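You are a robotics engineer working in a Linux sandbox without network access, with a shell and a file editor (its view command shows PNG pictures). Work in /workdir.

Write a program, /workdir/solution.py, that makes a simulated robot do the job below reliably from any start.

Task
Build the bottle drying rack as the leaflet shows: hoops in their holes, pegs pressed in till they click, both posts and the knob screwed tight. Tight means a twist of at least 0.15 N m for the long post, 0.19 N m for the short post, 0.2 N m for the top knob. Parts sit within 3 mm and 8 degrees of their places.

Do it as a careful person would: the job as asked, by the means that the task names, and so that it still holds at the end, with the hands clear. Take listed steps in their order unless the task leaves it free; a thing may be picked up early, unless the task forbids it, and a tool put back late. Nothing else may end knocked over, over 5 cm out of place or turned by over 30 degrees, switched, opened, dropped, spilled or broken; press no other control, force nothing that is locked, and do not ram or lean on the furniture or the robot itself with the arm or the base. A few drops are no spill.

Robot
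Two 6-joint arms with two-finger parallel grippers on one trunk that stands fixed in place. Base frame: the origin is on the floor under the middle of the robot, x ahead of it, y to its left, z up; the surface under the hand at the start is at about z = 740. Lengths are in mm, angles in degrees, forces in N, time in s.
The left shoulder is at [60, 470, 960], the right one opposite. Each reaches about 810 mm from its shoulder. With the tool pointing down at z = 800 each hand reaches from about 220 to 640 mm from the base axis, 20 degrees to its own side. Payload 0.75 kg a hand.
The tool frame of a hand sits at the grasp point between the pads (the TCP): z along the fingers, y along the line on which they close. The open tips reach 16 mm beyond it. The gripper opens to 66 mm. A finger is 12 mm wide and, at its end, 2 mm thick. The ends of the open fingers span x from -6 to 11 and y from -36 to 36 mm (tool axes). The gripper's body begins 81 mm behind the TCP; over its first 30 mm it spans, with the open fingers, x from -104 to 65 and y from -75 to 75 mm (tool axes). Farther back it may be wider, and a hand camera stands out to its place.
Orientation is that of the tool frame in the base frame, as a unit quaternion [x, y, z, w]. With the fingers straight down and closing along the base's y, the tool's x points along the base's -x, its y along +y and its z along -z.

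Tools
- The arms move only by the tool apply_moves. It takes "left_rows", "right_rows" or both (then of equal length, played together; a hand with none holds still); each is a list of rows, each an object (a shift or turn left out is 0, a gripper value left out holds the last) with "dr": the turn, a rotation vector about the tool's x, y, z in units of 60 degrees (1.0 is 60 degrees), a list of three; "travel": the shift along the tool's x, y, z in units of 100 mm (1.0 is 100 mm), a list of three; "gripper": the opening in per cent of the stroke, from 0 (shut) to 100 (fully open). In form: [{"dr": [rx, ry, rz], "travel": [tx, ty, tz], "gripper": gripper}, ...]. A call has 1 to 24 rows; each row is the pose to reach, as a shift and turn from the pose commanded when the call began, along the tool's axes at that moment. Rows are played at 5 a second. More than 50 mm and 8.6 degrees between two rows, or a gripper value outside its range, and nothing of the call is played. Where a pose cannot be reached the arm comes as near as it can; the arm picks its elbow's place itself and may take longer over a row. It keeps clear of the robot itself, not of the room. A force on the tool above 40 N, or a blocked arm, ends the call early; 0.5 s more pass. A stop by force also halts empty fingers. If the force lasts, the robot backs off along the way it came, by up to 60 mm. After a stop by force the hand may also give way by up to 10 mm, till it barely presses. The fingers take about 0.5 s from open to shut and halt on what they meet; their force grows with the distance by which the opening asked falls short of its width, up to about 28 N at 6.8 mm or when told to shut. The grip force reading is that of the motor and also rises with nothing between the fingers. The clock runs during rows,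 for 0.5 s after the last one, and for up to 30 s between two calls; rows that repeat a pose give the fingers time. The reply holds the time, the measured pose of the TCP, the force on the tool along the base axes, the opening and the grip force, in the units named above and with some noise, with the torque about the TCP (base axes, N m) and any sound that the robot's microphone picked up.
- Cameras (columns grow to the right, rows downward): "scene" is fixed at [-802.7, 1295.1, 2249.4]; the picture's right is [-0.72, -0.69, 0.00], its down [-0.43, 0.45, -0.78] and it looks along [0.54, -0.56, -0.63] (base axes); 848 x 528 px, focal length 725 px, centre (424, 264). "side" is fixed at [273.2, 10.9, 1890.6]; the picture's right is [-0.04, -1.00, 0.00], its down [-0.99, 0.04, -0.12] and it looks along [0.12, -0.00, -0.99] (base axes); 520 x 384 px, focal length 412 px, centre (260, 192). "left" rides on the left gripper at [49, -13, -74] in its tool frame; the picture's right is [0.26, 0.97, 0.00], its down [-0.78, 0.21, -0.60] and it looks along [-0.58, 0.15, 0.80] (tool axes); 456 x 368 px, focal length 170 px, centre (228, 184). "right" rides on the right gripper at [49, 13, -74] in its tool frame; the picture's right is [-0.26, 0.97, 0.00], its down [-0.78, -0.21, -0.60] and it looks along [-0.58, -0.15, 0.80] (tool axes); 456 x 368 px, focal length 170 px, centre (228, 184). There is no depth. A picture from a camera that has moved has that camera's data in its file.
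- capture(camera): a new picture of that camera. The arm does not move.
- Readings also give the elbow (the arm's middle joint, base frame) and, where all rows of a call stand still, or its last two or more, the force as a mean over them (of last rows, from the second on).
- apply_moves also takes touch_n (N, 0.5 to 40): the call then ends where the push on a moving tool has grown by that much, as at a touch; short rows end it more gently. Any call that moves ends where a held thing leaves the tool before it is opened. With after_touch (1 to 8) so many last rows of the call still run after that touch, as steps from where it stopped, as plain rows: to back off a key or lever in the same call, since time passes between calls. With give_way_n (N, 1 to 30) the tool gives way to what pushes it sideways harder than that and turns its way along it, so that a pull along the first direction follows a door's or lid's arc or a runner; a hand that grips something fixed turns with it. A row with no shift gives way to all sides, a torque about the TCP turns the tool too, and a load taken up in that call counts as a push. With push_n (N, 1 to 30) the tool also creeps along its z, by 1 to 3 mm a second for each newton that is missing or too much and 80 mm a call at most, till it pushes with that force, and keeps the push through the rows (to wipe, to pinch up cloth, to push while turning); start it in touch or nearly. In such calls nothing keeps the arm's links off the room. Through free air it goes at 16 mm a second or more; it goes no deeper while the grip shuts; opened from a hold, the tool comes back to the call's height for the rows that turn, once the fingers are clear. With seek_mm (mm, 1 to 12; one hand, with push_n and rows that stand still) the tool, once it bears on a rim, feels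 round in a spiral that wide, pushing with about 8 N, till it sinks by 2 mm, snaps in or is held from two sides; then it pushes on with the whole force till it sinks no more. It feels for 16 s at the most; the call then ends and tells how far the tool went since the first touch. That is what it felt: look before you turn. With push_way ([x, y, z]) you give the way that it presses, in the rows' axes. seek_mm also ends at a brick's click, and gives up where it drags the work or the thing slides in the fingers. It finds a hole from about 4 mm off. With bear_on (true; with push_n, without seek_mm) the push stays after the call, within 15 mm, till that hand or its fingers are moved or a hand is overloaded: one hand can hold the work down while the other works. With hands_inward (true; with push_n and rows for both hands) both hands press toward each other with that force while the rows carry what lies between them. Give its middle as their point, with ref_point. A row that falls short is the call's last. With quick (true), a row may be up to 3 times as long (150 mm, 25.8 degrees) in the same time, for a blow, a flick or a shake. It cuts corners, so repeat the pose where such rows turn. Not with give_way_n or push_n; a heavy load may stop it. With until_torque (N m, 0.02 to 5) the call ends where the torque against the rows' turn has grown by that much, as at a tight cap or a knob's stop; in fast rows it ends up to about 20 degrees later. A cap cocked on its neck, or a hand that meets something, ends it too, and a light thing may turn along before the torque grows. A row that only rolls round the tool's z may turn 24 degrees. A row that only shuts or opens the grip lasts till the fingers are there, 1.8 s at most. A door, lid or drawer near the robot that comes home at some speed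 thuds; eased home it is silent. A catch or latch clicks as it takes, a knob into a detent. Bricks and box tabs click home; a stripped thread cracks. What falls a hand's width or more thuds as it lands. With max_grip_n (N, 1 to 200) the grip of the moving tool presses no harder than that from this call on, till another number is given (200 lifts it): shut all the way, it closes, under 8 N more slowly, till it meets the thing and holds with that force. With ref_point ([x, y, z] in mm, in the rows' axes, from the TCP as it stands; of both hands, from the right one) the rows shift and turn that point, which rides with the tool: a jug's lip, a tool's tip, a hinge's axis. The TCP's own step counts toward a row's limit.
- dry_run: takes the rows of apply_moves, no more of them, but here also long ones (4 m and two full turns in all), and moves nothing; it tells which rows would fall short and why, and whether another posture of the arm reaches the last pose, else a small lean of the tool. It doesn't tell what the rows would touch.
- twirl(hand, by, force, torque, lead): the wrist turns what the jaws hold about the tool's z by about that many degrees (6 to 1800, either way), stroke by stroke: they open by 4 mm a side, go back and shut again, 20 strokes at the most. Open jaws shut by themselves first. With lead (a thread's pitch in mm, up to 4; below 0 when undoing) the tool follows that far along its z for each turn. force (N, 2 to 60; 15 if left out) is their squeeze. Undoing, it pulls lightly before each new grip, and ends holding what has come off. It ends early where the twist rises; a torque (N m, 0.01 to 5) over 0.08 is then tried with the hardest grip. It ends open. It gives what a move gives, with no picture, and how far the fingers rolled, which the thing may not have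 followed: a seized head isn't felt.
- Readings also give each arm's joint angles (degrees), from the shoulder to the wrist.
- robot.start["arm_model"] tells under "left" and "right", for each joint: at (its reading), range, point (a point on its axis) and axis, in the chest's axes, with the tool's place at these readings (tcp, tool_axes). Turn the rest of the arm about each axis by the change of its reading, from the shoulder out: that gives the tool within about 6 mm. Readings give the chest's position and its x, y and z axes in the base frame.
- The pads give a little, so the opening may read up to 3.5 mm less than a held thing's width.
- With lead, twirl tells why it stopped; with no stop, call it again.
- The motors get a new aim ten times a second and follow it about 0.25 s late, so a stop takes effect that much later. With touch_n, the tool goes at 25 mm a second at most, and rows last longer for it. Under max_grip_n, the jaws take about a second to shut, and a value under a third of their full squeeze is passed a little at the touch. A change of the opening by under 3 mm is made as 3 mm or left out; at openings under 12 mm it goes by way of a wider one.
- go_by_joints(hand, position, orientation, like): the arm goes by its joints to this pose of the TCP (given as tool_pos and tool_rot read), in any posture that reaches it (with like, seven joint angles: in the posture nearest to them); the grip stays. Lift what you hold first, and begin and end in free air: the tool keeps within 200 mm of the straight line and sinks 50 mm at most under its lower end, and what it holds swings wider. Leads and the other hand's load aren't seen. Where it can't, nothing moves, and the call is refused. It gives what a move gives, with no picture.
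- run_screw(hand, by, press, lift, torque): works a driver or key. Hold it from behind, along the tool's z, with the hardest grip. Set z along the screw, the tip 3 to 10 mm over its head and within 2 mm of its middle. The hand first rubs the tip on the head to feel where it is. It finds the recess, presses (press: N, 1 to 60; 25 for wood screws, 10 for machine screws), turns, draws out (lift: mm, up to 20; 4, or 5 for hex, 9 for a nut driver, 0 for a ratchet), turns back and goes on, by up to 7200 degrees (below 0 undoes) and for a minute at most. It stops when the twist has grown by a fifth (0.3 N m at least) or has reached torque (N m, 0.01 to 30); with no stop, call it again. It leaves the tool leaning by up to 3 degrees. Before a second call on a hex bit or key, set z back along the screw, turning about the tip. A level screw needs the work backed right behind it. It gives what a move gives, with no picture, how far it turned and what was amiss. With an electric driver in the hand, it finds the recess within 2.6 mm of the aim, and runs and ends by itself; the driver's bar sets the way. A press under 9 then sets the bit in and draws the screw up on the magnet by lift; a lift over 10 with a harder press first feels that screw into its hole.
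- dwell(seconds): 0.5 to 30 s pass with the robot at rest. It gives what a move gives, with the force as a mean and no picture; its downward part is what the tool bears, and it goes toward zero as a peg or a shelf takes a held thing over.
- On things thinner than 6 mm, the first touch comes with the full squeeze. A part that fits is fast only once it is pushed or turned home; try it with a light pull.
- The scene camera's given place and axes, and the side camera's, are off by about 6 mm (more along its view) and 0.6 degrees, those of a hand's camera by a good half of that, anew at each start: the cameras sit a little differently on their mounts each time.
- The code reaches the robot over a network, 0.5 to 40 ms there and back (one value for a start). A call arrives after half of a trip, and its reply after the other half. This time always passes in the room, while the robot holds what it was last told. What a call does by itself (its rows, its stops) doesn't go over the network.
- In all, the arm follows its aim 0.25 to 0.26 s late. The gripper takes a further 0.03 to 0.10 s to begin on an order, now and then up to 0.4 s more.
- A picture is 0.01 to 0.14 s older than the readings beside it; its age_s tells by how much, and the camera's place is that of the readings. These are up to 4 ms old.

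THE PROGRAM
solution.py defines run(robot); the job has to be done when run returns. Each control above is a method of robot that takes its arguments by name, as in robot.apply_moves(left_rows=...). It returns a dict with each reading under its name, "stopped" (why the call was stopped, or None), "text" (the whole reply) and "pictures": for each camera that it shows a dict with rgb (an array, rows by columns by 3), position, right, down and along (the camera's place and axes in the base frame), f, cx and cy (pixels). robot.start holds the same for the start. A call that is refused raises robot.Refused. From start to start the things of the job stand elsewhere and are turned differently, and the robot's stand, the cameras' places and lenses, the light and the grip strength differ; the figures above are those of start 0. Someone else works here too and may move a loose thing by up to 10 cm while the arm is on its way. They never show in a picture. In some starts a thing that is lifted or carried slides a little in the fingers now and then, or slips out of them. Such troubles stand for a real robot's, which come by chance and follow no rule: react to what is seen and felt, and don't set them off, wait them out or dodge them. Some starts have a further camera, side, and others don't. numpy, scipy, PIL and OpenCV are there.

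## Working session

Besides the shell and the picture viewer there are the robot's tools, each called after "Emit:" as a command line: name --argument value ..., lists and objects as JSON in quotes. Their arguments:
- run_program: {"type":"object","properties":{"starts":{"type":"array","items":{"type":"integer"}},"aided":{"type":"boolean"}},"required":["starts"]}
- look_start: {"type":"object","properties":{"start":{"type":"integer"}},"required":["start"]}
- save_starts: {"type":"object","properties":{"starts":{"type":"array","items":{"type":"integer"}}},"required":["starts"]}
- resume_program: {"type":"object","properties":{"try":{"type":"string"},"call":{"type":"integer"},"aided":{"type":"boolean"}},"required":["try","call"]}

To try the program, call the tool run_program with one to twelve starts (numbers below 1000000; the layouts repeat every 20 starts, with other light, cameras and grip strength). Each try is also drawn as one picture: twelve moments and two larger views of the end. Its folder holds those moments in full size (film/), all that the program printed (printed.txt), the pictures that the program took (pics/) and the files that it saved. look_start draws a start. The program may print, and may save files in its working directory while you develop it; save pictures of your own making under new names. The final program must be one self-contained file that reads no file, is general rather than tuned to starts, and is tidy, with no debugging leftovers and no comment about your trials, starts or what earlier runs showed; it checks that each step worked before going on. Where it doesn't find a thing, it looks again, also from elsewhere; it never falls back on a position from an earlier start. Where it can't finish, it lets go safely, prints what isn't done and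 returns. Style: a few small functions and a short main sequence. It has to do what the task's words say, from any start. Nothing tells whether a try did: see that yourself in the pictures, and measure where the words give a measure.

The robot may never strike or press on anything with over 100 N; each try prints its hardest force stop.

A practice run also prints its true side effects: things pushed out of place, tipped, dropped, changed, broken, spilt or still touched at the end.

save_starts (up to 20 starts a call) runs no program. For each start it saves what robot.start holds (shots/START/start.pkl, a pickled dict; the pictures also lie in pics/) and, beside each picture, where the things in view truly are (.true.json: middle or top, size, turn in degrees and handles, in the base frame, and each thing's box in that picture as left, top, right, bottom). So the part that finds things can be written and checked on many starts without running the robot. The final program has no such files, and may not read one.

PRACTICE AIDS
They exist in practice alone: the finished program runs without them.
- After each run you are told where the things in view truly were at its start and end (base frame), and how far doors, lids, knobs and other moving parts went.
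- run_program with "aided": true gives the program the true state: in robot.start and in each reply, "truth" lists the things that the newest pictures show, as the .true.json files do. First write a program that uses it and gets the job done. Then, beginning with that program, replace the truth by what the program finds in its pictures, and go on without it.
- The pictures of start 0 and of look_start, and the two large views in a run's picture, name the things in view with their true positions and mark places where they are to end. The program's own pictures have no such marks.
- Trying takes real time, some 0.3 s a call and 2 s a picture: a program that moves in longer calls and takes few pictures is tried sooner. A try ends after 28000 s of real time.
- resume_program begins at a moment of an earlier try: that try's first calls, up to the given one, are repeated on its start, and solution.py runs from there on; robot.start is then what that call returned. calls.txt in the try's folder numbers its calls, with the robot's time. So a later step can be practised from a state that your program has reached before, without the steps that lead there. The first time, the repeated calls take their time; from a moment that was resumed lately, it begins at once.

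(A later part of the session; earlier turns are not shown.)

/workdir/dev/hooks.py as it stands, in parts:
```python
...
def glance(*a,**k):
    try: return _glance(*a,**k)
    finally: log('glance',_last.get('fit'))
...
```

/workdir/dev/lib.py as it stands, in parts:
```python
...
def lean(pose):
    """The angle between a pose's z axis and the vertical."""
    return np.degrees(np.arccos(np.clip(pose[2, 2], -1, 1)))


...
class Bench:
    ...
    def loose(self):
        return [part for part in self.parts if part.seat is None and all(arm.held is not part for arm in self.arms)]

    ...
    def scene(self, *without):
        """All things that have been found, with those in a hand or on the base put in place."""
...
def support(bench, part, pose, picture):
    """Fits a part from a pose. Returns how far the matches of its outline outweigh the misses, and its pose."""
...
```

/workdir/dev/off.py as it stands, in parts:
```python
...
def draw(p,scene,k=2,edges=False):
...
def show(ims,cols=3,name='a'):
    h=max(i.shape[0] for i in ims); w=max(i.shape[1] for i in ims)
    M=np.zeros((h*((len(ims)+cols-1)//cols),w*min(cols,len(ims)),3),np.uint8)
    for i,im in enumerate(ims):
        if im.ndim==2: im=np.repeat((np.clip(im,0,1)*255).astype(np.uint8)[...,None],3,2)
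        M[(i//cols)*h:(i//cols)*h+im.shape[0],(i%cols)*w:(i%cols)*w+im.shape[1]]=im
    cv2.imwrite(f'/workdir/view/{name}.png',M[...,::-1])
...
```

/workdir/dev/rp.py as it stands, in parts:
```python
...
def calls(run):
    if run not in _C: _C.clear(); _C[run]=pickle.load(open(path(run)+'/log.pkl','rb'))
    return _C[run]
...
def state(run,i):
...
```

```bash
cd /workdir; grep -n -E "TROUBLE|SABOT|recover|pick |!!|screw_on" runs/026_start224/log.txt | cut -c1-170 | sed -n 1,200p | awk 'NR>20'
```

```text
132: 271   495    pick -> F [ 0.2  0.5 -2.4] T 0.00 open 11.1 
142: 282   510       !! ['heard: snap'] None
147: 285   514    pick ('left', 'orange peg', array([387.8, 453.2, 747.4,   0.8,   0.1]), 'tilt 0', array([ 0.,  0., 77.]))
151: 292   525    pick -> F [ 0.4 -0.4 -1.5] T 0.04 open 11.1 
161: 302   538       !! ['heard: snap'] None
166: 305   542    pick ('left', 'green peg', array([462.1, 315.6, 747.3, -13.2,   0.2]), 'tilt 8', array([ 0.,  0., 95.]))
170: 314   555    pick -> F [ 0.2  1.  -2.9] T 0.03 open 11.2 
182: 327   572       !! ['heard: snap'] None
187: 330   576    pick ('left', 'green peg', array([459.9, 385.4, 747.4, -17.1,   0.1]), 'tilt 0', array([ 0.,  0., 95.]))
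191: 337   588    pick -> F [ 0.2 -0.5 -2.9] T 0.05 open 11.2 
203: 348   602       !! ['heard: snap'] None
208: 351   606    pick ('left', 'green peg', array([457.8, 455.4, 747.8,   2.2,   0.2]), 'tilt 0', array([ 0.,  0., 95.]))
212: 358   618    pick -> F [ 0.4  0.2 -1.7] T 0.04 open 11.1 
234: 382   647       !! ['heard: snap'] None
239: 385   652   screw_on long post
240: 385   652     pick ('right', 'long post', array([ 476.5, -244.7,  745.7,   28.8,    0.2]), 'tilt 0', array([ 0.,  0., 87.]))
244: 395   670     pick -> F [ 0.6 -0.1 -1.6] T 0.06 open 24.5 
273: 443   750       !! [] stopped in row 13 (right hand): the torque grew by the amount asked; the commanded pose is now the measured one
284: 456   766   screw_on -> ([([381.0, -96.0, 817.0], 7.0, 0)], [], [([363.0, 14.0, 755.0], -102.0, 0)]) 
285: 456   766    pick ('right', 'yellow crown', array([ 336.4, -274.8,  745.5,    0.2,    0.2]), 'tilt 0', array([ 2.,  0., 18.]))
289: 466   782    pick -> F [ 0.5  0.2 -1.7] T 0.03 open 30.9 
303: 478   798   screw_on short post
306: 478   798      pick ('right', 'short post', array([ 568.2, -313.7,  752.6,  -18.8,   89.2]), 'tilt 100', array([-5.,  0., 46.]))
312: 487   817      pick -> F [ 0.8 -0.7 -2. ] T 0.04 open 24.3 
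318: 494   830     recover 1
320: 527   887     recover -> ok 
321: 527   887     screw_on short post
323: 527   887        pick ('right', 'short post', array([ 483.5, -296.9,  759.5,   43.1,   90.8]), 'tilt 64', array([-8.,  0., 51.]))
329: 536   908        pick -> F [ 3.   1.7 -2. ] T 0.04 open 24.6 
331: 536   908         TROUBLE in travel the right arm finds no clear way
332: 536   908     recover 2
333: 542   926     recover -> ok 
334: 542   926     screw_on short post
343: 551   939         !! ['w 8 (row 8: joint 4, 6 at its end (1 is at the shoulder); short by 7.0 mm and 9.0 degrees)'] None
344: 552   940         !! [' 1 (row 1: joint 4, 6 at its end (1 is at the shoulder); short by 14.0 mm and 8.0 degrees)'] None
346: 553   941         !! ['w 1 (row 1: joint 4, 6 at its end (1 is at the shoulder); short by 4.0 mm and 8.0 degrees)'] None
356: 561   950          !! [" (row 9: the arm can't take that pose from this posture; short by 14.0 mm and 1.0 degrees)"] None
358: 564   952         !! [' 1 (row 1: joint 4, 6 at its end (1 is at the shoulder); short by 2.0 mm and 16.0 degrees)'] None
359: 565   956         !! ['ow 13 (row 13: joint 4 at its end (1 is at the shoulder); short by 2.0 mm and 6.0 degrees)'] None
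360: 569   968      TROUBLE in stroke the right hand is held up
361: 569   968     recover 3
362: 571   970         !! ["1 (row 1: the arm can't take that pose from this posture; short by 0.0 mm and 3.0 degrees)"] None
364: 602  1026     recover -> ok 
365: 602  1026     screw_on short post
380: 642  1098         !! [] stopped in row 11 (right hand): the torque grew by the amount asked; the commanded pose is now the measured one
393: 660  1121         !! [] stopped in row 2 (right hand): the torque grew by the amount asked; the commanded pose is now the measured one
404: 673  1136     screw_on -> ([([378.0, -69.0, 906.0], -154.0, 0)], [('y', -1.0)], [([359.0, 41.0, 755.0], -101.0, 0)]) 
405: 673  1136      pick ('right', 'blue crown', array([ 362.2, -381.1,  745.5,   -0. ,    0.2]), 'tilt 0', array([ 2.,  0., 18.]))
409: 681  1149      pick -> F [ 0.3 -0.2 -2.7] T -0.05 open 30.9 
423: 693  1166     screw_on top knob
424: 693  1166       pick ('right', 'top knob', array([ 362.7, -499.5,  741. ,   -2.4,    0. ]), 'tilt 0', array([ 0.,  0., 29.]))
428: 701  1181       pick -> F [-0.2  0.3 -3. ] T 0.00 open 31.0 
430: 702  1184        SABOTAGE top knob [ 398. -452. 1005.]
431: 703  1186          !! ['heard: thud'] None
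433: 704  1187       TROUBLE in travel dropped
434: 704  1187     recover 1
437: 736  1239     recover -> ok cpu4
438: 736  1239     screw_on top knob
440: 736  1239        pick ('right', 'top knob', array([ 394.4, -480.8,  757.6,   90.1,   90.2]), 'tilt 48', array([-7.,  0., 35.]))
444: 743  1256            !! [] stopped in row 3 (right hand): the force on the tool passed its limit at 50 N (the readings are from after the stop); the commanded pose i
445: 743  1256           TROUBLE in move the right arm stopped in row 3 (right hand): the force on the tool passed its limit at 50 N (the readings are from after the stop
446: 743  1256     recover 2
448: 775  1310     recover -> ok 
449: 775  1310     screw_on top knob
452: 775  1310        pick ('right', 'top knob', array([ 393.7, -482.8,  755. ,  142.3,   87.9]), 'tilt 110', array([ 0.,  0., 29.]))
458: 782  1325        TROUBLE in pick the top knob is not where it was seen
459: 782  1325     recover 3
461: 814  1380     recover -> ok 
462: 814  1380     screw_on top knob
464: 814  1380        pick ('right', 'top knob', array([ 397.2, -488.5,  756.9,   96.9,   90.1]), 'tilt 48', array([-9.,  0., 37.]))
470: 823  1398        pick -> F [ 1.2 -0.2 -3.5] T 0.03 open 30.0 
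476: 832  1416       recover 4
478: 864  1470       recover -> ok 
479: 864  1470       screw_on top knob
480: 864  1470         pick ('right', 'top knob', array([ 465.9, -294.6,  746.8,   31.9,    0.6]), 'tilt 0', array([ 0.,  0., 29.]))
484: 871  1484         pick -> F [-0.1  0.5 -1.3] T -0.06 open 30.4 
525: 946  1609           !! [] stopped in row 5 (right hand): the torque grew by the amount asked; the commanded pose is now the measured one
534: 957  1621       screw_on -> ([([373.0, -78.0, 951.0], -150.0, 0)], [('y', -1.0), ('b', -2.0)], [([357.0, 33.0, 755.0], -103.0, 0)]) 
```

```bash
cd /workdir; awk '$1>=478 && $1<=572' runs/026_start224/log.txt | cut -c1-170; awk '$1>=704 && $1<=835' runs/026_start224/log.txt | cut -c1-190
```

```text
 478   798    glance rack base 0.90/357 d[ 0.2 -0.4 -0.1  0. ]
 478   798    misfit -> ('yellow crown', np.float64(105.0), (array([-0.3,  0.4,  0.5,  0.4,  0.6,  0.2]), 'mid -0.2'), '0.99/238', [('y', 1.0)]) 
 478   798   set_crown -> ok 
 478   798   screw_on short post
 478   798     plan -> none 
 478   798      plan -> none 
 478   798      pick ('right', 'short post', array([ 568.2, -313.7,  752.6,  -18.8,   89.2]), 'tilt 100', array([-5.,  0., 46.]))
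 480   808       glance short post 0.96/118 d[-1.3  0.   2.7  2.6]
 482   809       glance short post 0.95/254 d[-0.1  0.1 -0.3  1.2]
 484   813       push 
 485   814       push -> F [-5.9 -3.6 10.2] T -0.12 open 41.8 
 485   814       grip ('tips', array([742.3, 741.8]))
 487   817      pick -> F [ 0.8 -0.7 -2. ] T 0.04 open 24.3 
 487   817      put_down [ 482.  -299.8  758.   135.3   90. ]
 489   822       check_grip -> ('short post 0.97/124 d[ 0.2 -0.5 -0.9  1.4]', 'slid', array([ 0.9,  0.2, -0.5]), '1') 
 490   824       push foot [  99.3 -200.9  -85.7]
 491   826       push -> foot [ 100.6 -201.   -93.8]F [-4.7 -2.5  7.2] T -0.05 open 24.3 
 494   830      put_down -> done 
 494   830     recover 1
 527   887      locate_parts -> [('short post', array([ 483., -297.,  759.,  -22.,   91.]))] base [ 364.    14.7  740.  -101.6    0.1] 
 527   887     recover -> ok 
 527   887     screw_on short post
 527   887       plan -> none 
 527   887        pick ('right', 'short post', array([ 483.5, -296.9,  759.5,   43.1,   90.8]), 'tilt 64', array([-8.,  0., 51.]))
 530   900         glance short post 0.96/132 d[-0.8 -0.5  0.3  0.8]
 532   902         glance short post 0.95/275 d[ 0.1  0.3 -0.3  0.8]
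 533   904         push 
 534   905         push -> F [-5.9 -2.2 12.7] T -0.08 open 42.1 
 534   905         grip ('tips', array([748.5, 759.9]))
 536   908        pick -> F [ 3.   1.7 -2. ] T 0.04 open 24.6 
 536   908        put_down [ 462.  -279.4  745.   135.     0. ]
 536   908         TROUBLE in travel the right arm finds no clear way
 536   908     recover 2
 542   926     recover -> ok 
 542   926     screw_on short post
 542   926       pecks short post
 544   930       glance rack base 0.85/380 d[ 1.5 -1.  -0.1  0.2]
 544   930       check_grip -> ('short post 0.93/134 d[ 0.6  1.2 -2.1  0.5]', 'slid', array([ 1.1, -0.6, -2.1]), '1') 
 546   932       glance rack base 0.83/444 d[-0.   0.1 -0.   0.2]
 546   932       check_grip -> ('short post 0.96/134 d[ 0.1  0.  -0.   0.1]', 'slid', array([ 0. , -0.1, -0. ]), '0') 
 548   935       push foot [-0.4 -0.2 10.9]
 549   936       push -> foot [0.2 0.1 6. ]F [-0.3 -0.8  2.9] T 0.04 open 24.5 
 550   937       press -> 4 foot [0.4 0.8 5.9]F [-3.4 -4.1 10. ] T -0.02 open 24.5 
 551   939         !! ['w 8 (row 8: joint 4, 6 at its end (1 is at the shoulder); short by 7.0 mm and 9.0 degrees)'] None
 552   940         !! [' 1 (row 1: joint 4, 6 at its end (1 is at the shoulder); short by 14.0 mm and 8.0 degrees)'] None
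 552   940       play -> ('foot [-0.5 -0.3  5.2]', 'F [ 2.1  1.8 -0.1] T 0.04 open 24.5') 
 553   941         !! ['w 1 (row 1: joint 4, 6 at its end (1 is at the shoulder); short by 4.0 mm and 8.0 degrees)'] None
 553   941       play -> ('foot [-0.6 -0.3  5.2]', 'F [ 2.   1.9 -0.6] T 0.05 open 24.5') 
 554   941        seen_height -> 0.6 
 555   942        play -> ('foot [-5.2 -4.1  5.7]', 'F [ 1.9  3.5 -9.8] T 0.02 open 24.5') 
 556   942        seen_height -> -0.1 
 557   943        play -> ('foot [-4.  -4.   5.2]', 'F [-5.5 -3.8  2.1] T -0.05 open 24.6') 
 557   943       is_fast -> True 
 557   943       let_go ('foot [-4.  -4.   5.2]', 'F [-5.5 -3.8  2.1] T -0.05 open 24.6')
 558   944        play -> ('foot [-4.4 -4.   5.1]', 'F [-0.8  0.9  2.3] T 0.00 open 24.6') 
 560   947      start_thread -> ok 
 561   950          !! [" (row 9: the arm can't take that pose from this posture; short by 14.0 mm and 1.0 degrees)"] None
 563   952       glance rack base 0.91/360 d[-2.6 -4.4 -0.2  0.5]
 564   952         !! [' 1 (row 1: joint 4, 6 at its end (1 is at the shoulder); short by 2.0 mm and 16.0 degrees)'] None
 565   956         !! ['ow 13 (row 13: joint 4 at its end (1 is at the shoulder); short by 2.0 mm and 6.0 degrees)'] None
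 569   968      TROUBLE in stroke the right hand is held up
 569   968     recover 3
 571   970         !! ["1 (row 1: the arm can't take that pose from this posture; short by 0.0 mm and 3.0 degrees)"] None
 704  1187       TROUBLE in travel dropped
 704  1187     recover 1
 736  1239       hunt -> ('top knob', '0.93', array([ 394., -481.,  758., -123.,   90.]), [([377.0, -481.0, 756.0], 90.0, 90)]) 
 736  1239      locate_parts -> [('top knob', array([ 394., -481.,  758., -123.,   90.]))] base [ 359.4   41.8  740.1 -101.     0.2] 
 736  1239     recover -> ok cpu4
 736  1239     screw_on top knob
 736  1239       plan -> none 
 736  1239        pick ('right', 'top knob', array([ 394.4, -480.8,  757.6,   90.1,   90.2]), 'tilt 48', array([-7.,  0., 35.]))
 739  1251         glance top knob 0.89/55 d[-0.6 -0.8 -0.6  1.3]
 741  1253         glance top knob 0.87/115 d[ 1.1 -0.2 -0.3  1.6]
 742  1255         push 
 743  1256            !! [] stopped in row 3 (right hand): the force on the tool passed its limit at 50 N (the readings are from after the stop); the commanded pose is now the measured one
 743  1256           TROUBLE in move the right arm stopped in row 3 (right hand): the force on the tool passed its limit at 50 N (the readings are from after the stop); the commanded pose is
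 743  1256     recover 2
 775  1310      locate_parts -> [('top knob', array([ 394., -483.,  755.,   94.,   88.]))] base [ 359.5   41.7  740.2 -101.     0.2] 
 775  1310     recover -> ok 
 775  1310     screw_on top knob
 775  1310       plan -> none 
 775  1310        plan -> none 
 775  1310        pick ('right', 'top knob', array([ 393.7, -482.8,  755. ,  142.3,   87.9]), 'tilt 110', array([ 0.,  0., 29.]))
 777  1319         glance top knob 0.94/70 d[0.  1.4 2.4 4.8]
 779  1320         glance top knob 0.95/148 d[-0.3 -0.1 -0.4  1.5]
 780  1322         push 
 781  1324         push -> F [-9.1  1.3 24.7] T -0.13 open 48.0 
 781  1324         grip ('tips', array([744.6, 742.2]))
 782  1325        TROUBLE in pick the top knob is not where it was seen
 782  1325     recover 3
 814  1380      locate_parts -> [('top knob', array([ 397., -489.,  757.,   96.,   90.]))] base [ 359.3   41.8  740.2 -101.     0.2] 
 814  1380     recover -> ok 
 814  1380     screw_on top knob
 814  1380       plan -> none 
 814  1380        pick ('right', 'top knob', array([ 397.2, -488.5,  756.9,   96.9,   90.1]), 'tilt 48', array([-9.,  0., 37.]))
 817  1390         glance top knob 0.85/55 d[ 1.1  0.5 -0.4  0.6]
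 819  1392         glance top knob 0.86/117 d[-2.  -0.4  0.7  2.6]
 820  1394         push 
 821  1395         push -> F [-21.7  -4.6  32.8] T -0.46 open 45.8 
 821  1395         grip ('tips', array([760.4, 745.2]))
 823  1398        pick -> F [ 1.2 -0.2 -3.5] T 0.03 open 30.0 
 823  1398        put_down [ 462. -296.  745.  150.    0.]
 826  1406         check_grip -> ('top knob 0.98/44 d[ 0.7 -0.5 -3.8  4.2]', 'slid', array([-0.8,  0.1, -3.8]), '4') 
 828  1410         push foot [  81.7 -226.4 -185. ]
 829  1412         push -> foot [  87.2 -225.6 -188.8]F [-3.9 -1.1  6.5] T 0.05 open 30.0 
 832  1416        put_down -> done 
 832  1416       recover 4
```

```bash
cd /workdir/dev; cat rp.py; cat > x3.py <<'E'
from rp import *
import sys
run=sys.argv[1]; C=calls(run)
for i in range(int(sys.argv[2]),int(sys.argv[3])):
    n,k,r=C[i]
    if n=='apply_moves':
        s='right' if 'right_rows' in k else 'left'
        print(i,len(k[s+'_rows']),np.round(np.array(k[s+'_rows'][-1]['travel'])*100,1),np.round(np.array(k[s+'_rows'][-1]['dr'])*60,1),r[s+'_tool_pos'],r[s+'_joint angles'],r[s+'_contact_force'],r[s+'_torque'],r[s+'_opening'])
    else: print(i,n)
E
python3 x3.py 026_start224 737 746; python3 x3.py 026_start224 818 824; ls ../runs/026_start224 ../runs/026_start224/pics | head -30
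```

```text
"""replays a run with its own code and keeps the state at each capture; state(run, call) gives it in today's lib"""
from off import *
import os,types
def path(run): return glob.glob(f'/workdir/runs/{run}')[0]
_C={}
def calls(run):
    if run not in _C: _C.clear(); _C[run]=pickle.load(open(path(run)+'/log.pkl','rb'))
    return _C[run]
def snap(B):
    T=[B.base,B.leaflet,B.mat,B.insert,*B.parts]
    return dict(poses=[t.pose for t in T],seats=[p.seat for p in B.parts],area=B.area,arms={a.name:(a.offsets,a.mount,a.cast,B.parts.index(a.held) if a.held else None,a.grasp) for a in (B.left,B.right)})
def snaps(run):
    f=path(run)+'/snaps.pkl'
    if not os.path.exists(f):
        C=calls(run); M=types.ModuleType('m'); os.chdir('/tmp'); exec(open(path(run)+'/solution.py').read(),M.__dict__); S={}; box=[]
        init=M.Bench.__init__
        def keep(s,r): init(s,r); box.append(s)
        M.Bench.__init__=keep; M.Rec.save=lambda s:None
        class R:
            start=C[0][2]; Refused=KeyError; i=0
            def __getattr__(s,n):
                def g(**k):
                    s.i+=1; assert C[s.i][0]==n
                    if n=='capture': S[s.i]=snap(box[0])
                    return C[s.i][2]
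                return g
        M.run(R()); pickle.dump(S,open(f,'wb'))
    return pickle.load(open(f,'rb'))
def state(run,i):
    C=calls(run); s=snaps(run)[i]
    class R: start=C[0][2]
    B=Bench(R); B.area=s['area']
    for t,p in zip([B.base,B.leaflet,B.mat,B.insert,*B.parts],s['poses']): t.pose=p
    for p,seat in zip(B.parts,s['seats']):
        if seat is not None: p.seat=seat; p.carrier=p if p in B.hoops else B.base
    for a in B.arms:
        a.offsets,a.mount,a.cast,h,a.grasp=s['arms'][a.name]; a.held=None if h is None else B.parts[h]; a.width=a.held and a.held.width(a.grasp); a.read(next(c[2] for c in C[i::-1] if a.name+'_tool_pos' in c[2]))
    a=B.left if C[i][1]['camera']=='left' else B.right
    p=Picture(C[i][2]['pictures'][a.name],a); p.n=i; p.truth=C[i][2].get('truth')
    return B,a,p
737 24 [-69.8  24.8 184.2] [-37.  -42.9  -2.2] [372.5, -421.4, 849.2] [-17.4, 9.5, 0.0, 154.3, 112.2, 49.2, -123.5] [0.6, 0.2, 1.5] [0.06, 0.02, 0.03] 48.0
738 9 [ 63.  -72.9 -28. ] [20.5  3.6  0.6] [326.8, -481.7, 784.8] [-22.3, 16.4, 0.0, 162.1, 137.4, 41.7, -152.6] [1.4, 0.2, 2.2] [0.07, -0.05, -0.04] 48.0
739 capture
740 5 [-5.9 -1.5 17.5] [-0.2 -2.2 -0.3] [337.8, -482.9, 773.8] [-21.0, 21.8, 0.0, 160.4, 142.4, 46.1, -156.6] [-0.7, 0.7, 1.6] [0.05, 0.07, 0.01] 48.0
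741 capture
742 7 [-3.3 -0.4 21.3] [-0.4  1.3  1.1] [350.8, -481.2, 763.9] [-18.8, 24.5, 0.0, 157.4, 143.9, 45.1, -154.9] [-15.5, -0.9, 20.2] [-0.4, 0.17, -0.21] 47.2
743 5 [ 0.2 -0.4  8.3] [-0.4 -0.2 -1.2] [350.6, -481.1, 764.0] [-18.9, 24.7, 0.0, 157.5, 144.3, 45.6, -155.3] [-7.3, 0.2, 11.4] [-0.32, 0.19, -0.15] 47.2
744 2 [-0. -0.  0.] [0. 0. 0.] [350.6, -481.0, 764.1] [-18.9, 24.7, 0.0, 157.5, 144.3, 45.6, -155.3] [-4.6, 1.8, 9.5] [-0.21, 0.13, -0.1] 47.3
745 3 [0. 0. 0.] [0. 0. 0.] [349.6, -474.0, 766.2] [-18.0, 24.3, 0.0, 157.9, 143.6, 46.1, -155.3] [-6.1, 4.8, 11.9] [-0.26, 0.15, -0.15] 62.7
818 5 [-7.4 -0.3 18.5] [-0.2 -0.9 -1.7] [342.4, -497.5, 775.8] [-30.2, 21.3, 0.0, 155.0, 118.6, 42.6, -146.4] [-1.9, -0.6, 1.8] [-0.03, 0.09, 0.0] 47.5
819 capture
820 7 [-0.4 -0.6 19. ] [-2.3 -1.9 -0.5] [354.4, -492.4, 764.8] [-29.5, 27.1, 0.0, 152.8, 121.6, 47.4, -150.4] [-9.5, -2.4, 13.7] [-0.32, 0.2, -0.22] 46.9
821 4 [ 3.  -2.   5.3] [-0.1  0.1 -0.2] [355.1, -492.8, 764.2] [-29.9, 28.0, 0.0, 152.8, 122.1, 48.8, -151.9] [-21.7, -4.6, 32.8] [-0.69, 0.34, -0.46] 45.8
822 3 [0. 0. 0.] [0. 0. 0.] [359.6, -493.8, 761.9] [-29.5, 28.7, 0.0, 151.8, 122.2, 48.6, -151.8] [-6.3, -1.7, 16.4] [-0.16, 0.04, -0.07] 30.0
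823 7 [-22.7  11.  -21.5] [ 0.  -1.3 -0.5] [360.3, -492.0, 785.9] [-29.2, 21.5, 0.0, 152.9, 116.9, 45.6, -144.5] [1.2, -0.2, -3.5] [0.02, -0.06, 0.03] 30.0
../runs/026_start224:
calls.txt
film
film.png
log.pkl
log.txt
pics
printed.txt
snaps.pkl
solution.py

../runs/026_start224/pics:
000_left.json
000_left.png
000_right.json
000_right.png
000_scene.json
000_scene.png
000_side.json
000_side.png
005_right.json
005_right.png
007_right.json
007_right.png
010_right.json
010_right.png
012_right.json
012_right.png
015_right.json
015_right.png
```

```bash
cd /workdir; n=$(grep -n "SABOT" runs/026_start231/log.txt | head -1 | cut -d: -f1); sed -n "$n,+52p" runs/026_start231/log.txt | cut -c1-190; echo; n=$(grep -n "held up" runs/026_start231/log.txt | head -1 | cut -d: -f1); sed -n "$((n-14)),+22p" runs/026_start231/log.txt | cut -c1-190
```

```text
 286   496    SABOTAGE green peg [448. 172. 880.]
 287   498    grip ('tips', array([863.8, 863.9]))
 288   499   TROUBLE in travel dropped
 288   499  recover 1
 320   554    hunt -> ('green peg', '0.92', array([458., 170., 749., 175.,  92.]), [([458.0, 481.0, 817.0], -91.0, 0), ([457.0, 411.0, 817.0], -91.0, 0), ([526.0, 160.0, 748.0], -97.0, 91)])
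 320   554   locate_parts -> [('green peg', array([458., 170., 749., 175.,  92.]))] base [339.7  60.5 739.9 -98.6   0.1] cpu7
 320   554  recover -> ok cpu8
 320   554   plan -> none 
 320   554   plan -> none 
 320   554    pick ('left', 'green peg', array([457.7, 169.5, 749.5, 174.6,  92. ]), 'tilt 100', array([-12.,   0.,  93.]))
 322   569     glance green peg 1.00/78 d[-7.8 -0.6  5.5  0.8]
 322   569    TROUBLE in pick the green peg lies the other way round
 322   569  recover 2
 355   625   locate_parts -> [('green peg', array([599., 150., 744.,  14.,  87.]))] base [339.6  60.3 739.9 -98.6   0.1] cpu5
 355   625  recover -> ok cpu6
 355   625   pick ('left', 'green peg', array([ 598.6,  150.5,  743.8, -166.1,   87.2]), 'tilt 55', array([-12.,   0., 104.]))
 358   642    glance green peg 0.75/165 d[-1.8 -0.3  2.3  0.4]
 358   642   TROUBLE in pick the green peg lies the other way round
 358   642  recover 3
 391   702   locate_parts -> [('green peg', array([458., 170., 747.,   7.,  92.]))] base [339.5  60.6 740.  -98.6   0.1] cpu5
 391   702  recover -> ok cpu6
 391   702   plan -> none 
 391   702   plan -> none 
 391   702    pick ('left', 'green peg', array([ 457.6,  170.2,  746.9, -173.4,   91.6]), 'tilt 110', array([-14.,   0.,  90.]))
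 393   714     glance green peg 1.00/74 d[-9.3 -1.2  7.7  0.7]
 395   716     glance green peg 0.99/151 d[-1.7  0.2  0.3  0.3]
 396   718     push 
 397   719     push -> F [-3.9  3.2  0.4] T 0.05 open 28.1 
 397   719     grip ('tips', array([746.8, 746.9]))
 399   722    pick -> F [-0.5  0.1 -1.2] T 0.00 open 11.3 
 399   722    put_down [601.1 485.8 747.  119.6  90. ]
 402   729     check_grip -> ('green peg 1.00/68 d[-0.1  0.6 -1.2  0.6]', 'slid', array([ 1.2, -0.2,  0.6]), '1') 
 403   731     push foot [211.9 418.4  -2.4]
 404   733     push -> foot [212.9 418.4  -8. ]F [-10.3  -1.1  10.1] T -0.08 open 11.3 
 407   737    put_down -> done 
 407   737   recover 4
 440   794    locate_parts -> [('green peg', array([599., 494., 750., -92.,  90.]))] base [339.6  60.5 740.  -98.5   0.1] cpu5
 440   794   recover -> ok cpu6
 440   794    pick ('left', 'green peg', array([598.8, 494.5, 749.8, -91.9,  90.5]), 'tilt 48', array([ -7.,   0., 101.]))
 443   807     glance green peg 1.00/155 d[-0.7 -0.4 -2.3  2.2]
 445   809     glance green peg 1.00/324 d[ 0.3 -0.2 -0.1  1.4]
 446   811     push 
 447   812     push -> F [-5.3 -1.9  6.2] T -0.10 open 28.8 
 447   812     grip ('tips', array([741.8, 742.9]))
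 449   815    pick -> F [ 3.4  2.2 -2.7] T -0.02 open 11.0 
 449   815    pecks green peg
 452   826    glance rack base 0.81/278 d[0.1 0.2 0.1 0.1]
 452   826    check_grip -> ('green peg 1.00/161 d[ 0.1 -0.6 -1.4  1.4]', 'slid', array([ 0.3,  0.5, -1.4]), '1') 
 454   828    glance rack base 0.81/305 d[-0.3  0.1  0.   0. ]
 454   828    check_grip -> ('green peg 0.97/149 d[-0.2 -0.1 -0.1  0.1]', 'slid', array([ 0.2, -0. , -0.1]), '0') 
 455   830    push foot [ 0.3 -0.3 13.7]
 456   831    push -> foot [ 0.3 -0.6 10.3]F [0.1 1.7 2.8] T 0.02 open 11.0 
 457   832    press -> 4 foot [ 0.  -0.5  9.9]F [ 3.6 -1.4  1.6] T -0.03 open 11.0 

  74   160   drag ('left', array([ 60., -22.,  25.]), np.complex128(-81-22j), 'tilt 0')
  79   174    glance rack base 0.80/285 d[-0.5 -0.   0.1  0.1]
  81   176    glance rack base 0.80/581 d[ 0.1 -0.1  0.1  0.1]
  82   178    grip ('tips', array([757.7, 757.8]))
  90   191   drag -> (array([346.7,  69.5, 740. , -96.6,   0. ]), 'rack base 0.90/282 d[ 2.5  0.1 -0.   2. ]', [([346.0, 69.0, 755.0], -96.0, 0)]) 
  90   191   pick ('left', 'hoop', array([294.4, 343.1, 745.9, -90.5,   0. ]), 'tilt 0', array([ 0.,  0., 75.]))
  92   195    glance hoop 0.89/70 d[ 1.1 -0.6 -0.2  0.8]
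  94   197    glance hoop 0.92/149 d[-0.1 -0.1  0.3  1. ]
  97   202    grip ('tips', array([804.5, 804.6]))
  99   205   pick -> F [-1.2 -0.5 -1.9] T 0.02 open 10.8 
  99   205   pecks hoop
 101   210   glance rack base 0.90/315 d[-0.7 -0.2  0.1  0.1]
 101   210   check_grip -> ('hoop 0.95/57 d[ 0.1 -0.4  2.1  0.5]', 'slid', array([0.4, 0.1, 2.1]), '1') 
 103   212   glance rack base 0.94/298 d[-0.1  0.3 -0.1  0.1]
 107   217  TROUBLE in set_hoop the left hand is held up
 107   217  recover 1
 113   232  recover -> ok 
 113   232   pecks hoop
 115   237   glance rack base 0.88/239 d[-1.3 -0.1  0.1  0.2]
 115   237   check_grip -> ('hoop 0.93/55 d[-0.4  0.4  1.2  0.3]', 'slid', array([0.4, 0.4, 1.2]), '0') 
 117   239   glance rack base 0.85/257 d[ 0.5  0.  -0.1  0.1]
 119   242   push foot [-0.9  0.4 16.5]
 120   243   push -> foot [0.1 0.8 6.2]F [-1.3  3.   1.7] T -0.02 open 10.8 
```

```bash
cd /workdir; cat runs/026_start220/printed.txt; n=$(grep -n "SABOTAGE blue" runs/026_start220/log.txt | head -1 | cut -d: -f1); sed -n "$n,+60p" runs/026_start220/log.txt | cut -c1-190 | head -64
```

```text
press_peg: dropped
press_peg: <lambda>() takes 3 positional arguments but 4 were given
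press_peg: <lambda>() takes 3 positional arguments but 4 were given
press_peg: <lambda>() takes 3 positional arguments but 4 were given
press_peg: <lambda>() takes 3 positional arguments but 4 were given
press_peg: <lambda>() takes 3 positional arguments but 4 were given
press_peg: <lambda>() takes 3 positional arguments but 4 were given
press_peg: <lambda>() takes 3 positional arguments but 4 were given
press_peg: <lambda>() takes 3 positional arguments but 4 were given
press_peg: <lambda>() takes 3 positional arguments but 4 were given
press_peg: <lambda>() takes 3 positional arguments but 4 were given
press_peg: <lambda>() takes 3 positional arguments but 4 were given
press_peg: <lambda>() takes 3 positional arguments but 4 were given
press_peg: <lambda>() takes 3 positional arguments but 4 were given
press_peg: <lambda>() takes 3 positional arguments but 4 were given
press_peg: <lambda>() takes 3 positional arguments but 4 were given
press_peg: <lambda>() takes 3 positional arguments but 4 were given
press_peg: <lambda>() takes 3 positional arguments but 4 were given
press_peg: <lambda>() takes 3 positional arguments but 4 were given
press_peg: <lambda>() takes 3 positional arguments but 4 were given
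press_peg: <lambda>() takes 3 positional arguments but 4 were given
press_peg: <lambda>() takes 3 positional arguments but 4 were given
press_peg: <lambda>() takes 3 positional arguments but 4 were given
press_peg: <lambda>() takes 3 positional arguments but 4 were given
press_peg: <lambda>() takes 3 positional arguments but 4 were given
press_peg: <lambda>() takes 3 positional arguments but 4 were given
press_peg: <lambda>() takes 3 positional arguments but 4 were given
press_peg: <lambda>() takes 3 positional arguments but 4 were given
press_peg: <lambda>() takes 3 positional arguments but 4 were given
press_peg: <lambda>() takes 3 positional arguments but 4 were given
screw_on: <lambda>() takes 3 positional arguments but 4 were given
set_crown: the blue crown is not where it was seen
set_crown: dropped
1079  2094                                   SABOTAGE blue crown [ 508. -318.  930.]
1080  2095                                     !! ['heard: thud'] None
1080  2095                                   grip ('tips', array([914. , 913.7]))
1081  2097                                  TROUBLE in travel dropped
1081  2097                                 recover 2
1113  2150                                  locate_parts -> [('orange peg', array([492., 331., 755.,  21.,  92.]))] base [ 419.3   19.5  740.  -116.7    0.2] cpu5
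1113  2150                                 recover -> ok cpu6
1113  2150                                  pick ('right', 'blue crown', array([ 507. , -316.9,  745.1,    2.1,    0.1]), 'tilt 0', array([ 2.,  0., 18.]))
1115  2160                                   glance blue crown 0.98/179 d[-1.4 -0.8  0.7  0.2]
1117  2161                                   glance blue crown 0.98/375 d[-0.3 -0.  -0.   0.2]
1118  2164                                   grip ('tips', array([748.9, 748.9]))
1120  2167                                  pick -> F [ 0.1  0.2 -2.8] T 0.05 open 30.9 
1120  2167                                  pecks blue crown
1122  2172                                  glance rack base 0.90/294 d[ 0.2  1.  -0.1  0.1]
1122  2172                                  check_grip -> ('blue crown 0.85/158 d[ 0.   0.1 -0.7  0.5]', 'slid', array([ 0.1,  0. , -0.7]), '0') 
1124  2174                                  glance rack base 0.90/301 d[ 0.6 -0.  -0.1  0.1]
1124  2174                                  check_grip -> ('blue crown 0.85/158 d[-0.   0.   0.   0.1]', 'slid', array([-0.,  0.,  0.]), '0') 
1125  2175                                  push foot [-0.1  0.  26.9]
1126  2177                                  push -> foot [-0.4 -0.2 18.3]F [1.9 0.4 0.4] T 0.07 open 30.9 
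1127  2178                                  press -> 4 foot [-0.4 -0.3 14.2]F [-1.  -1.5  0.4] T -0.03 open 30.9 
1127  2178                                  push foot [-0.4 -0.3 14.2]
1128  2180                                  push -> foot [-0.   0.2 -0.2]F [1.1 0.8 9. ] T -0.02 open 30.9 
1132  2184                                  glance rack base 0.86/352 d[-0.5  0.1 -0.   0.1]
1132  2184                                  misfit -> ('blue crown', np.float64(105.00000000000003), (array([-0. , -0.1, -0.1,  0.1,  0.6,  0.1]), 'mid 0.0'), '0.95/176', [('y', 0.0), ('b', 
1132  2184                                 set_crown -> ok 
1132  2184                                 screw_on top knob
1132  2184                                   pick ('right', 'top knob', array([ 477.1, -241.6,  746.2,   24.4,    0.1]), 'tilt 0', array([ 0.,  0., 29.]))
1134  2189                                    glance top knob 1.00/63 d[-0.6 -0.7  0.5  2.5]
1136  2191                                    glance top knob 0.98/132 d[-0.1 -0.   0.   0.2]
1137  2193                                    grip ('tips', array([759.2, 759.2]))
1139  2196                                   pick -> F [ 0.6  0.1 -1.8] T 0.04 open 30.9 
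1139  2196                                   pecks top knob
1142  2203                                   glance rack base 0.81/325 d[-0.1  0.1 -0.1  0.1]
1142  2203                                   check_grip -> ('top knob 0.88/51 d[-0.2 -0.2  0.5  0.5]', 'slid', array([-0. ,  0.3,  0.5]), '1') 
1144  2205                                   glance rack base 0.84/349 d[-0.2 -0.1 -0.1  0.1]
1144  2205                                   check_grip -> ('top knob 0.82/51 d[ 0.2 -0.2  0.2  0.7]', 'slid', array([-0.3, -0.1,  0.2]), '1') 
1146  2208                                   push foot [-0.8 -0.6 11.7]
1147  2209                                   push -> foot [-0.8 -0.5 11.6]F [ 2.1  2.6 10.2] T -0.07 open 30.9 
1148  2210                                   press -> 4 foot [-0.7 -0.5 11.6]F [-2.2 -3.4  2.9] T 0.02 open 30.9 
1150  2218                                   play -> ('foot [-0.6 -0.3 10.5]', 'F [-2.2 -3.6 -1.7] T 0.10 open 30.9') 
1151  2219                                   play -> ('foot [-0.6 -0.3 10.5]', 'F [-2.9 -1.9 -2.5] T 0.03 open 30.9') 
1152  2219                                    seen_height -> 0.2 
1153  2220                                    play -> ('foot [-2.4 -2.8 11.4]', 'F [-3.5 -2.8 -7.2] T 0.02 open 30.9') 
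1154  2220                                    seen_height -> -0.6 
1155  2221                                    play -> ('foot [ 1.8 -3.3 10.6]', 'F [-0.5 -0.5  1.9] T -0.06 open 30.9') 
1155  2221                                   is_fast -> True 
1155  2221                                   let_go ('foot [ 1.8 -3.3 10.6]', 'F [-0.5 -0.5  1.9] T -0.06 open 30.9')
1156  2222                                    play -> ('foot [ 1.8 -3.3 10.5]', 'F [1.6 1.6 4.9] T -0.02 open 30.9') 
1158  2226                                  start_thread -> ok 
1161  2233                                   glance rack base 0.83/404 d[ 0.8 -3.9 -0.1  0.7]
1163  2238                                   grip ('tips', array([951.6, 951.6]))
1165  2243                                   roll -> 290 False q6 138 F [2.1 3.1 0.2] T 0.07 open 30.4 
1169  2249                                  stroke -> 0.00 
1171  2250                                   glance rack base 0.81/404 d[ 0.5 -2.5 -0.   0.1]
1173  2255                                   grip ('tips', array([948.2, 948.2]))
1175  2260                                   roll -> 290 False q6 139 F [-2.  -0.2 -1.3] T 0.06 open 30.0 
1179  2266                                  stroke -> 0.00 
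1181  2268                                   glance rack base 0.68/403 d[-0.7 -4.2 -0.   0.3]
1183  2272                                   grip ('tips', array([948.4, 948.6]))
1185  2277                                   roll -> 290 False q6 139 F [1.6 2.3 0.3] T 0.07 open 30.4 
1189  2283                                  stroke -> 0.00 
```

```bash
cd /workdir; for r in runs/02[1-6]*; do echo -n "$(basename $r): "; grep -E "screw_on ->|misfit -> \('(yellow|blue)" $r/log.txt | grep -oE "\[\('y', [-0-9.]+\)(, \('b', [-0-9.]+\))?\]" | tr -d "()' " | tr '\n' ' '; echo; done; awk '$1>=1189' runs/026_start220/log.txt | cut -c1-6,40-200
```

```text
021_start23: [y,0.0] [y,0.0] [y,0.0,b,1.0] [y,-1.0,b,-2.0] 
021_start25: [y,-1.0] [y,-1.0] [y,-1.0,b,0.0] [y,-1.0,b,-2.0] 
021_start27: [y,0.0] [y,0.0] [y,0.0,b,0.0] [y,-1.0,b,-1.0] 
021_start28: [y,-1.0] [y,0.0] [y,0.0,b,0.0] [y,-1.0,b,0.0] 
021_start29: 
021_start32: [y,0.0] [y,-1.0] [y,-1.0,b,0.0] [y,0.0,b,0.0] 
021_start33: 
021_start34: [y,0.0] [y,-1.0] [y,-1.0,b,1.0] [y,-2.0,b,-1.0] 
021_start37: [y,0.0] [y,0.0] [y,0.0,b,0.0] [y,0.0,b,-1.0] 
021_start38: 
022_start40: 
022_start41: 
022_start42: 
022_start43: 
022_start44: 
022_start45: 
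022_start46: 
022_start47: 
022_start49: 
022_start50: 
022_start51: 
022_start53: 
023_start200: [y,0.0] [y,0.0] [y,0.0,b,0.0] [y,0.0,b,0.0] 
023_start201: [y,0.0] [y,0.0] [y,0.0,b,0.0] [y,-1.0,b,-1.0] 
023_start202: [y,0.0] [y,-1.0] [y,-1.0,b,0.0] [y,-1.0,b,1.0] 
023_start203: [y,0.0] [y,-3.0] [y,-3.0,b,0.0] [y,-4.0,b,0.0] 
023_start204: [y,0.0] [y,-1.0] [y,-1.0,b,0.0] [y,-1.0,b,-1.0] 
023_start205: [y,0.0] [y,-3.0] [y,-3.0,b,0.0] [y,-3.0,b,-1.0] 
023_start206: [y,0.0] [y,-1.0] [y,-1.0,b,0.0] [y,-1.0,b,-1.0] 
023_start207: [y,-1.0] [y,-3.0] [y,-3.0,b,0.0] [y,-3.0,b,-1.0] 
023_start208: [y,0.0] [y,-2.0] [y,-2.0,b,0.0] [y,-3.0,b,0.0] 
023_start209: [y,0.0] [y,-1.0] [y,-1.0,b,0.0] [y,-1.0,b,-1.0] 
024_start205: [y,-3.0,b,0.0] 
025_start210: [y,0.0] [y,0.0] [y,0.0,b,0.0] [y,0.0,b,0.0] 
025_start211: [y,0.0] [y,-1.0] [y,-1.0,b,1.0] [y,-2.0,b,2.0] 
025_start212: [y,0.0] [y,-2.0] [y,-2.0,b,-1.0] [y,-3.0,b,-2.0] 
025_start213: [y,-1.0] [y,-1.0] [y,-1.0,b,0.0] [y,-2.0,b,-1.0] 
025_start214: [y,0.0] [y,0.0] [y,0.0,b,0.0] [y,-1.0,b,-3.0] 
025_start215: [y,-1.0] [y,-1.0] [y,-1.0,b,-1.0] [y,-1.0,b,-1.0] 
025_start216: [y,0.0] [y,-1.0] [y,-1.0,b,0.0] [y,-1.0,b,-1.0] 
025_start217: 
025_start218: [y,0.0] [y,0.0] [y,0.0,b,1.0] [y,0.0,b,1.0] 
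025_start219: [y,0.0] [y,-2.0] [y,-2.0,b,0.0] [y,-1.0,b,0.0] 
026_start217: [y,0.0] [y,-1.0] [y,-1.0,b,0.0] [y,-3.0,b,-1.0] 
026_start220: [y,-1.0] [y,0.0] [y,0.0,b,0.0] [y,-1.0,b,-6.0] 
026_start221: [y,0.0] [y,-2.0] [y,-2.0,b,0.0] [y,-2.0,b,0.0] 
026_start222: [y,0.0] [y,0.0] [y,0.0,b,1.0] [y,0.0,b,0.0] 
026_start224: [y,1.0] [y,-1.0] [y,-1.0,b,0.0] [y,-1.0,b,-2.0] 
026_start226: [y,0.0] [y,-1.0] [y,-1.0,b,0.0] [y,-2.0,b,-1.0] 
026_start230: [y,0.0] [y,-2.0] [y,-2.0,b,-1.0] [y,-2.0,b,-1.0] 
026_start231: [y,-1.0] [y,-1.0] [y,-1.0,b,0.0] [y,-2.0,b,0.0] 
026_start235: [y,0.0] [y,-1.0] [y,-1.0,b,0.0] [y,-3.0,b,-2.0] 
026_start239: [y,-1.0] [y,-1.0] [y,-1.0,b,0.0] [y,-2.0,b,-2.0] 
1189       stroke -> 0.00 
1191        glance rack base 0.66/395 d[-0.3 -3.1  0.1  0.2]
1193        grip ('tips', array([947.6, 947.7]))
1195        roll -> 290 False q6 138 F [ 2.   3.  -0.6] T 0.00 open 30.4 
1199       stroke -> 0.00 
1201        glance rack base 0.69/396 d[ 0.4 -2.1 -0.1  0. ]
1203        grip ('tips', array([950.6, 950.5]))
1205        roll -> 290 False q6 139 F [ 2.   1.9 -0.1] T 0.09 open 30.4 
1209       stroke -> 0.00 
1211        glance rack base 0.66/395 d[-0.2 -1.7  0.   0.1]
1213        grip ('tips', array([948.7, 948.5]))
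1215          !! [] stopped in row 5 (right hand): the torque grew by the amount asked; the commanded pose is now the measured one
1215        roll -> 290 True q6 -95 F [1.3 1.  2.8] T -0.20 open 30.7 
1216        move -> step q6 -91 F [ 1.1 -0.5  1.1] T 0.23 open 30.2 
1217        move -> step q6 -86 F [-1.5 -1.5 -0.7] T 0.26 open 30.4 
1218        move -> step q6 -81 F [-0.8 -1.9  0. ] T 0.31 open 30.2 
1219        move -> step q6 -77 F [-0.9 -1.8  4.5] T 0.31 open 30.2 
1220        move -> step q6 -72 F [-0.4 -2.6  4.3] T 0.49 open 30.2 
1221        move -> step q6 -66 F [-0.1 -2.8  4.3] T 0.35 open 30.0 
1225       stroke -> 0.31 
1226      screw_on -> ([([396.0, -109.0, 951.0], -75.0, 0)], [('y', -1.0), ('b', -6.0)], [([407.0, 3.0, 755.0], -116.0, 0)]) 
1228       glance rack base 0.73/525 d[-0.   1.4  0.   0.4]
1230       glance rack base 0.86/378 d[ 0.1 -0.2  0.   0.2]
1230       misfit -> ('hoop', np.float64(99.99999999999999), (array([-0. , -0.3,  0.4,  0.7, -0.1, -0.1]), 'mid -0.1'), '0.84/74', [0, 0, 0]) 
1230       misfit -> ('hoop', np.float64(60.0), (array([-0.1, -0.2, -0.1,  0.2,  0.2,  0.2]), 'mid 0.0'), '0.89/87', [0, 0, 0]) 
1230       misfit -> ('hoop', np.float64(140.0), (array([ 0. , -0.2,  0.7,  0.2,  0.1, -0.2]), 'mid 0.1'), '0.74/72', [0, 0, 0]) 
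1230      straighten_hoops -> ok 
1231      ENDgrep: runs/022_start40/log.txt: No such file or directory
grep: runs/022_start42/log.txt: No such file or directory
grep: runs/022_start44/log.txt: No such file or directory
grep: runs/022_start50/log.txt: No such file or directory
```

```bash
cd /workdir/dev; cat off.py; cat > x4.py <<'E'
from rp import *
B,a,p=state('026_start231',322)
part=[q for q in B.loose() if lean(q.pose)>45][0]
a.robot=type('R',(),{'capture':lambda s,camera:calls('026_start231')[322][2]})()
first=glance(B,a,part)
out=[]
for end in part.ends:
    t,pose=support(B,part,part.pose@end,first); print(t,pose[:3,3].round(1),pose[:3,2].round(2))
    out.append(pose)
ims=[]
for pose in out:
    part.pose=pose; ims.append(draw(first,B.scene(),[part]))
show(ims)
E
python3 x4.py
```

```text
"""offline helpers"""
import sys,pickle,time,glob; sys.path.insert(0,'/workdir/dev')
from lib import *
import lib
np.set_printoptions(precision=1,suppress=True,linewidth=200)
def load(run):
    C=pickle.load(open(glob.glob(f'/workdir/runs/{run}*/log.pkl')[0] if not run.endswith('.pkl') else run,'rb'))
    class R: start=C[0][2]
    global B; B=lib.B=Bench(R); A={'left':B.left,'right':B.right}; P=[]; truth={}
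    for i,(n,k,r) in enumerate(C):
        if 'left_tool_pos' in r:
            for a in A.values(): a.read(r)
        if n=='capture' and k['camera'] in A:
            a=A[k['camera']]; p=Picture(r['pictures'][a.name],a); p.n=i; p.truth=r.get('truth'); P.append(p)
    return C,A,P
def draw(p,scene,k=2,edges=False):
    im=cv2.resize(p.rgb.astype(np.uint8),None,fx=k,fy=k,interpolation=cv2.INTER_CUBIC)
    for (t,c),(pts,pl,nr) in outline(p,scene,set(scene)).items():
        miss,clear=find_edges(p,c,pl,nr,2)
        for q,m,cl in zip(pl,miss,clear):
            cv2.circle(im,tuple(np.round(((q+.5)*k-.5)*16).astype(int)),10,(255,0,255) if cl and abs(m)<1 else (255,0,0),-1,cv2.LINE_AA,4)
    cs,_=cv2.findContours(cv2.resize(p.blind.astype(np.uint8),None,fx=k,fy=k,interpolation=cv2.INTER_NEAREST),cv2.RETR_LIST,cv2.CHAIN_APPROX_NONE)
    cv2.drawContours(im,cs,-1,(0,255,255),1)
    cv2.putText(im,str(getattr(p,'n','')),(3,14),0,.5,(255,255,0),1)
    return im
def show(ims,cols=3,name='a'):
    h=max(i.shape[0] for i in ims); w=max(i.shape[1] for i in ims)
    M=np.zeros((h*((len(ims)+cols-1)//cols),w*min(cols,len(ims)),3),np.uint8)
    for i,im in enumerate(ims):
        if im.ndim==2: im=np.repeat((np.clip(im,0,1)*255).astype(np.uint8)[...,None],3,2)
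        M[(i//cols)*h:(i//cols)*h+im.shape[0],(i%cols)*w:(i%cols)*w+im.shape[1]]=im
    cv2.imwrite(f'/workdir/view/{name}.png',M[...,::-1])
def xyw(pose): return np.r_[pose[:3,3],bearing(pose[:,0]),lean(pose)]
def calibrated(run):
    C,A,P=load(run); base=B.base; views=[]
    for p in P:
        if sum(v.arm is p.arm for v in views)<6 and sight_base(p,base) is not None: views.append(p)
    B.fingers={a:sight_fingers(a,[p for p in views if p.arm is a]) for a in A.values()}
    solve_offsets(views,B.fingers,[base])
    for p in P: p.place()
    return C,A,P,base
def truths(C,name): return [t for t in C[0][2]['truth'] if t['name']==name]
def crop(p,pt,r=40,k=3,im=None):
    u=p.project(np.array(pt,float)); im=p.rgb if im is None else im
    return cv2.resize(cv2.getRectSubPix(im.astype(np.float32),(2*r,2*r),(float(u[0]),float(u[1]))),None,fx=k,fy=k,interpolation=cv2.INTER_CUBIC).clip(0,255).astype(np.uint8)
def visible(p,pt):
    s=carry(inv(p.pose),pt); u=p.pixels(s)
    return s[2]>30 and (abs(u-p.centre)<p.centre-8).all() and not p.blind[int(u[1]),int(u[0])]
76.4 [448.5 168.9 755.8] [ 1.  -0.1 -0. ]
136.0 [609.4 148.4 749.7] [-1.   0.1  0.1]Traceback (most recent call last):
  File "/workdir/dev/x4.py", line 12, in <module>
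    part.pose=pose; ims.append(draw(first,B.scene(),[part]))
                               ~~~~^^^^^^^^^^^^^^^^^^^^^^^^
  File "/workdir/dev/off.py", line 17, in draw
    im=cv2.resize(p.rgb.astype(np.uint8),None,fx=k,fy=k,interpolation=cv2.INTER_CUBIC)
cv2.error: OpenCV(4.12.0) :-1: error: (-5:Bad argument) in function 'resize'
> Overload resolution failed:
>  - Argument 'fx' can not be treated as a double
>  - Argument 'fx' can not be treated as a double
```

```bash
cd /workdir/dev; sed -i 's/draw(first,B.scene(),\[part\])/draw(first,B.scene())/' x4.py; python3 x4.py
```

```text
76.4 [448.5 168.9 755.8] [ 1.  -0.1 -0. ]
136.0 [609.4 148.4 749.7] [-1.   0.1  0.1]
```

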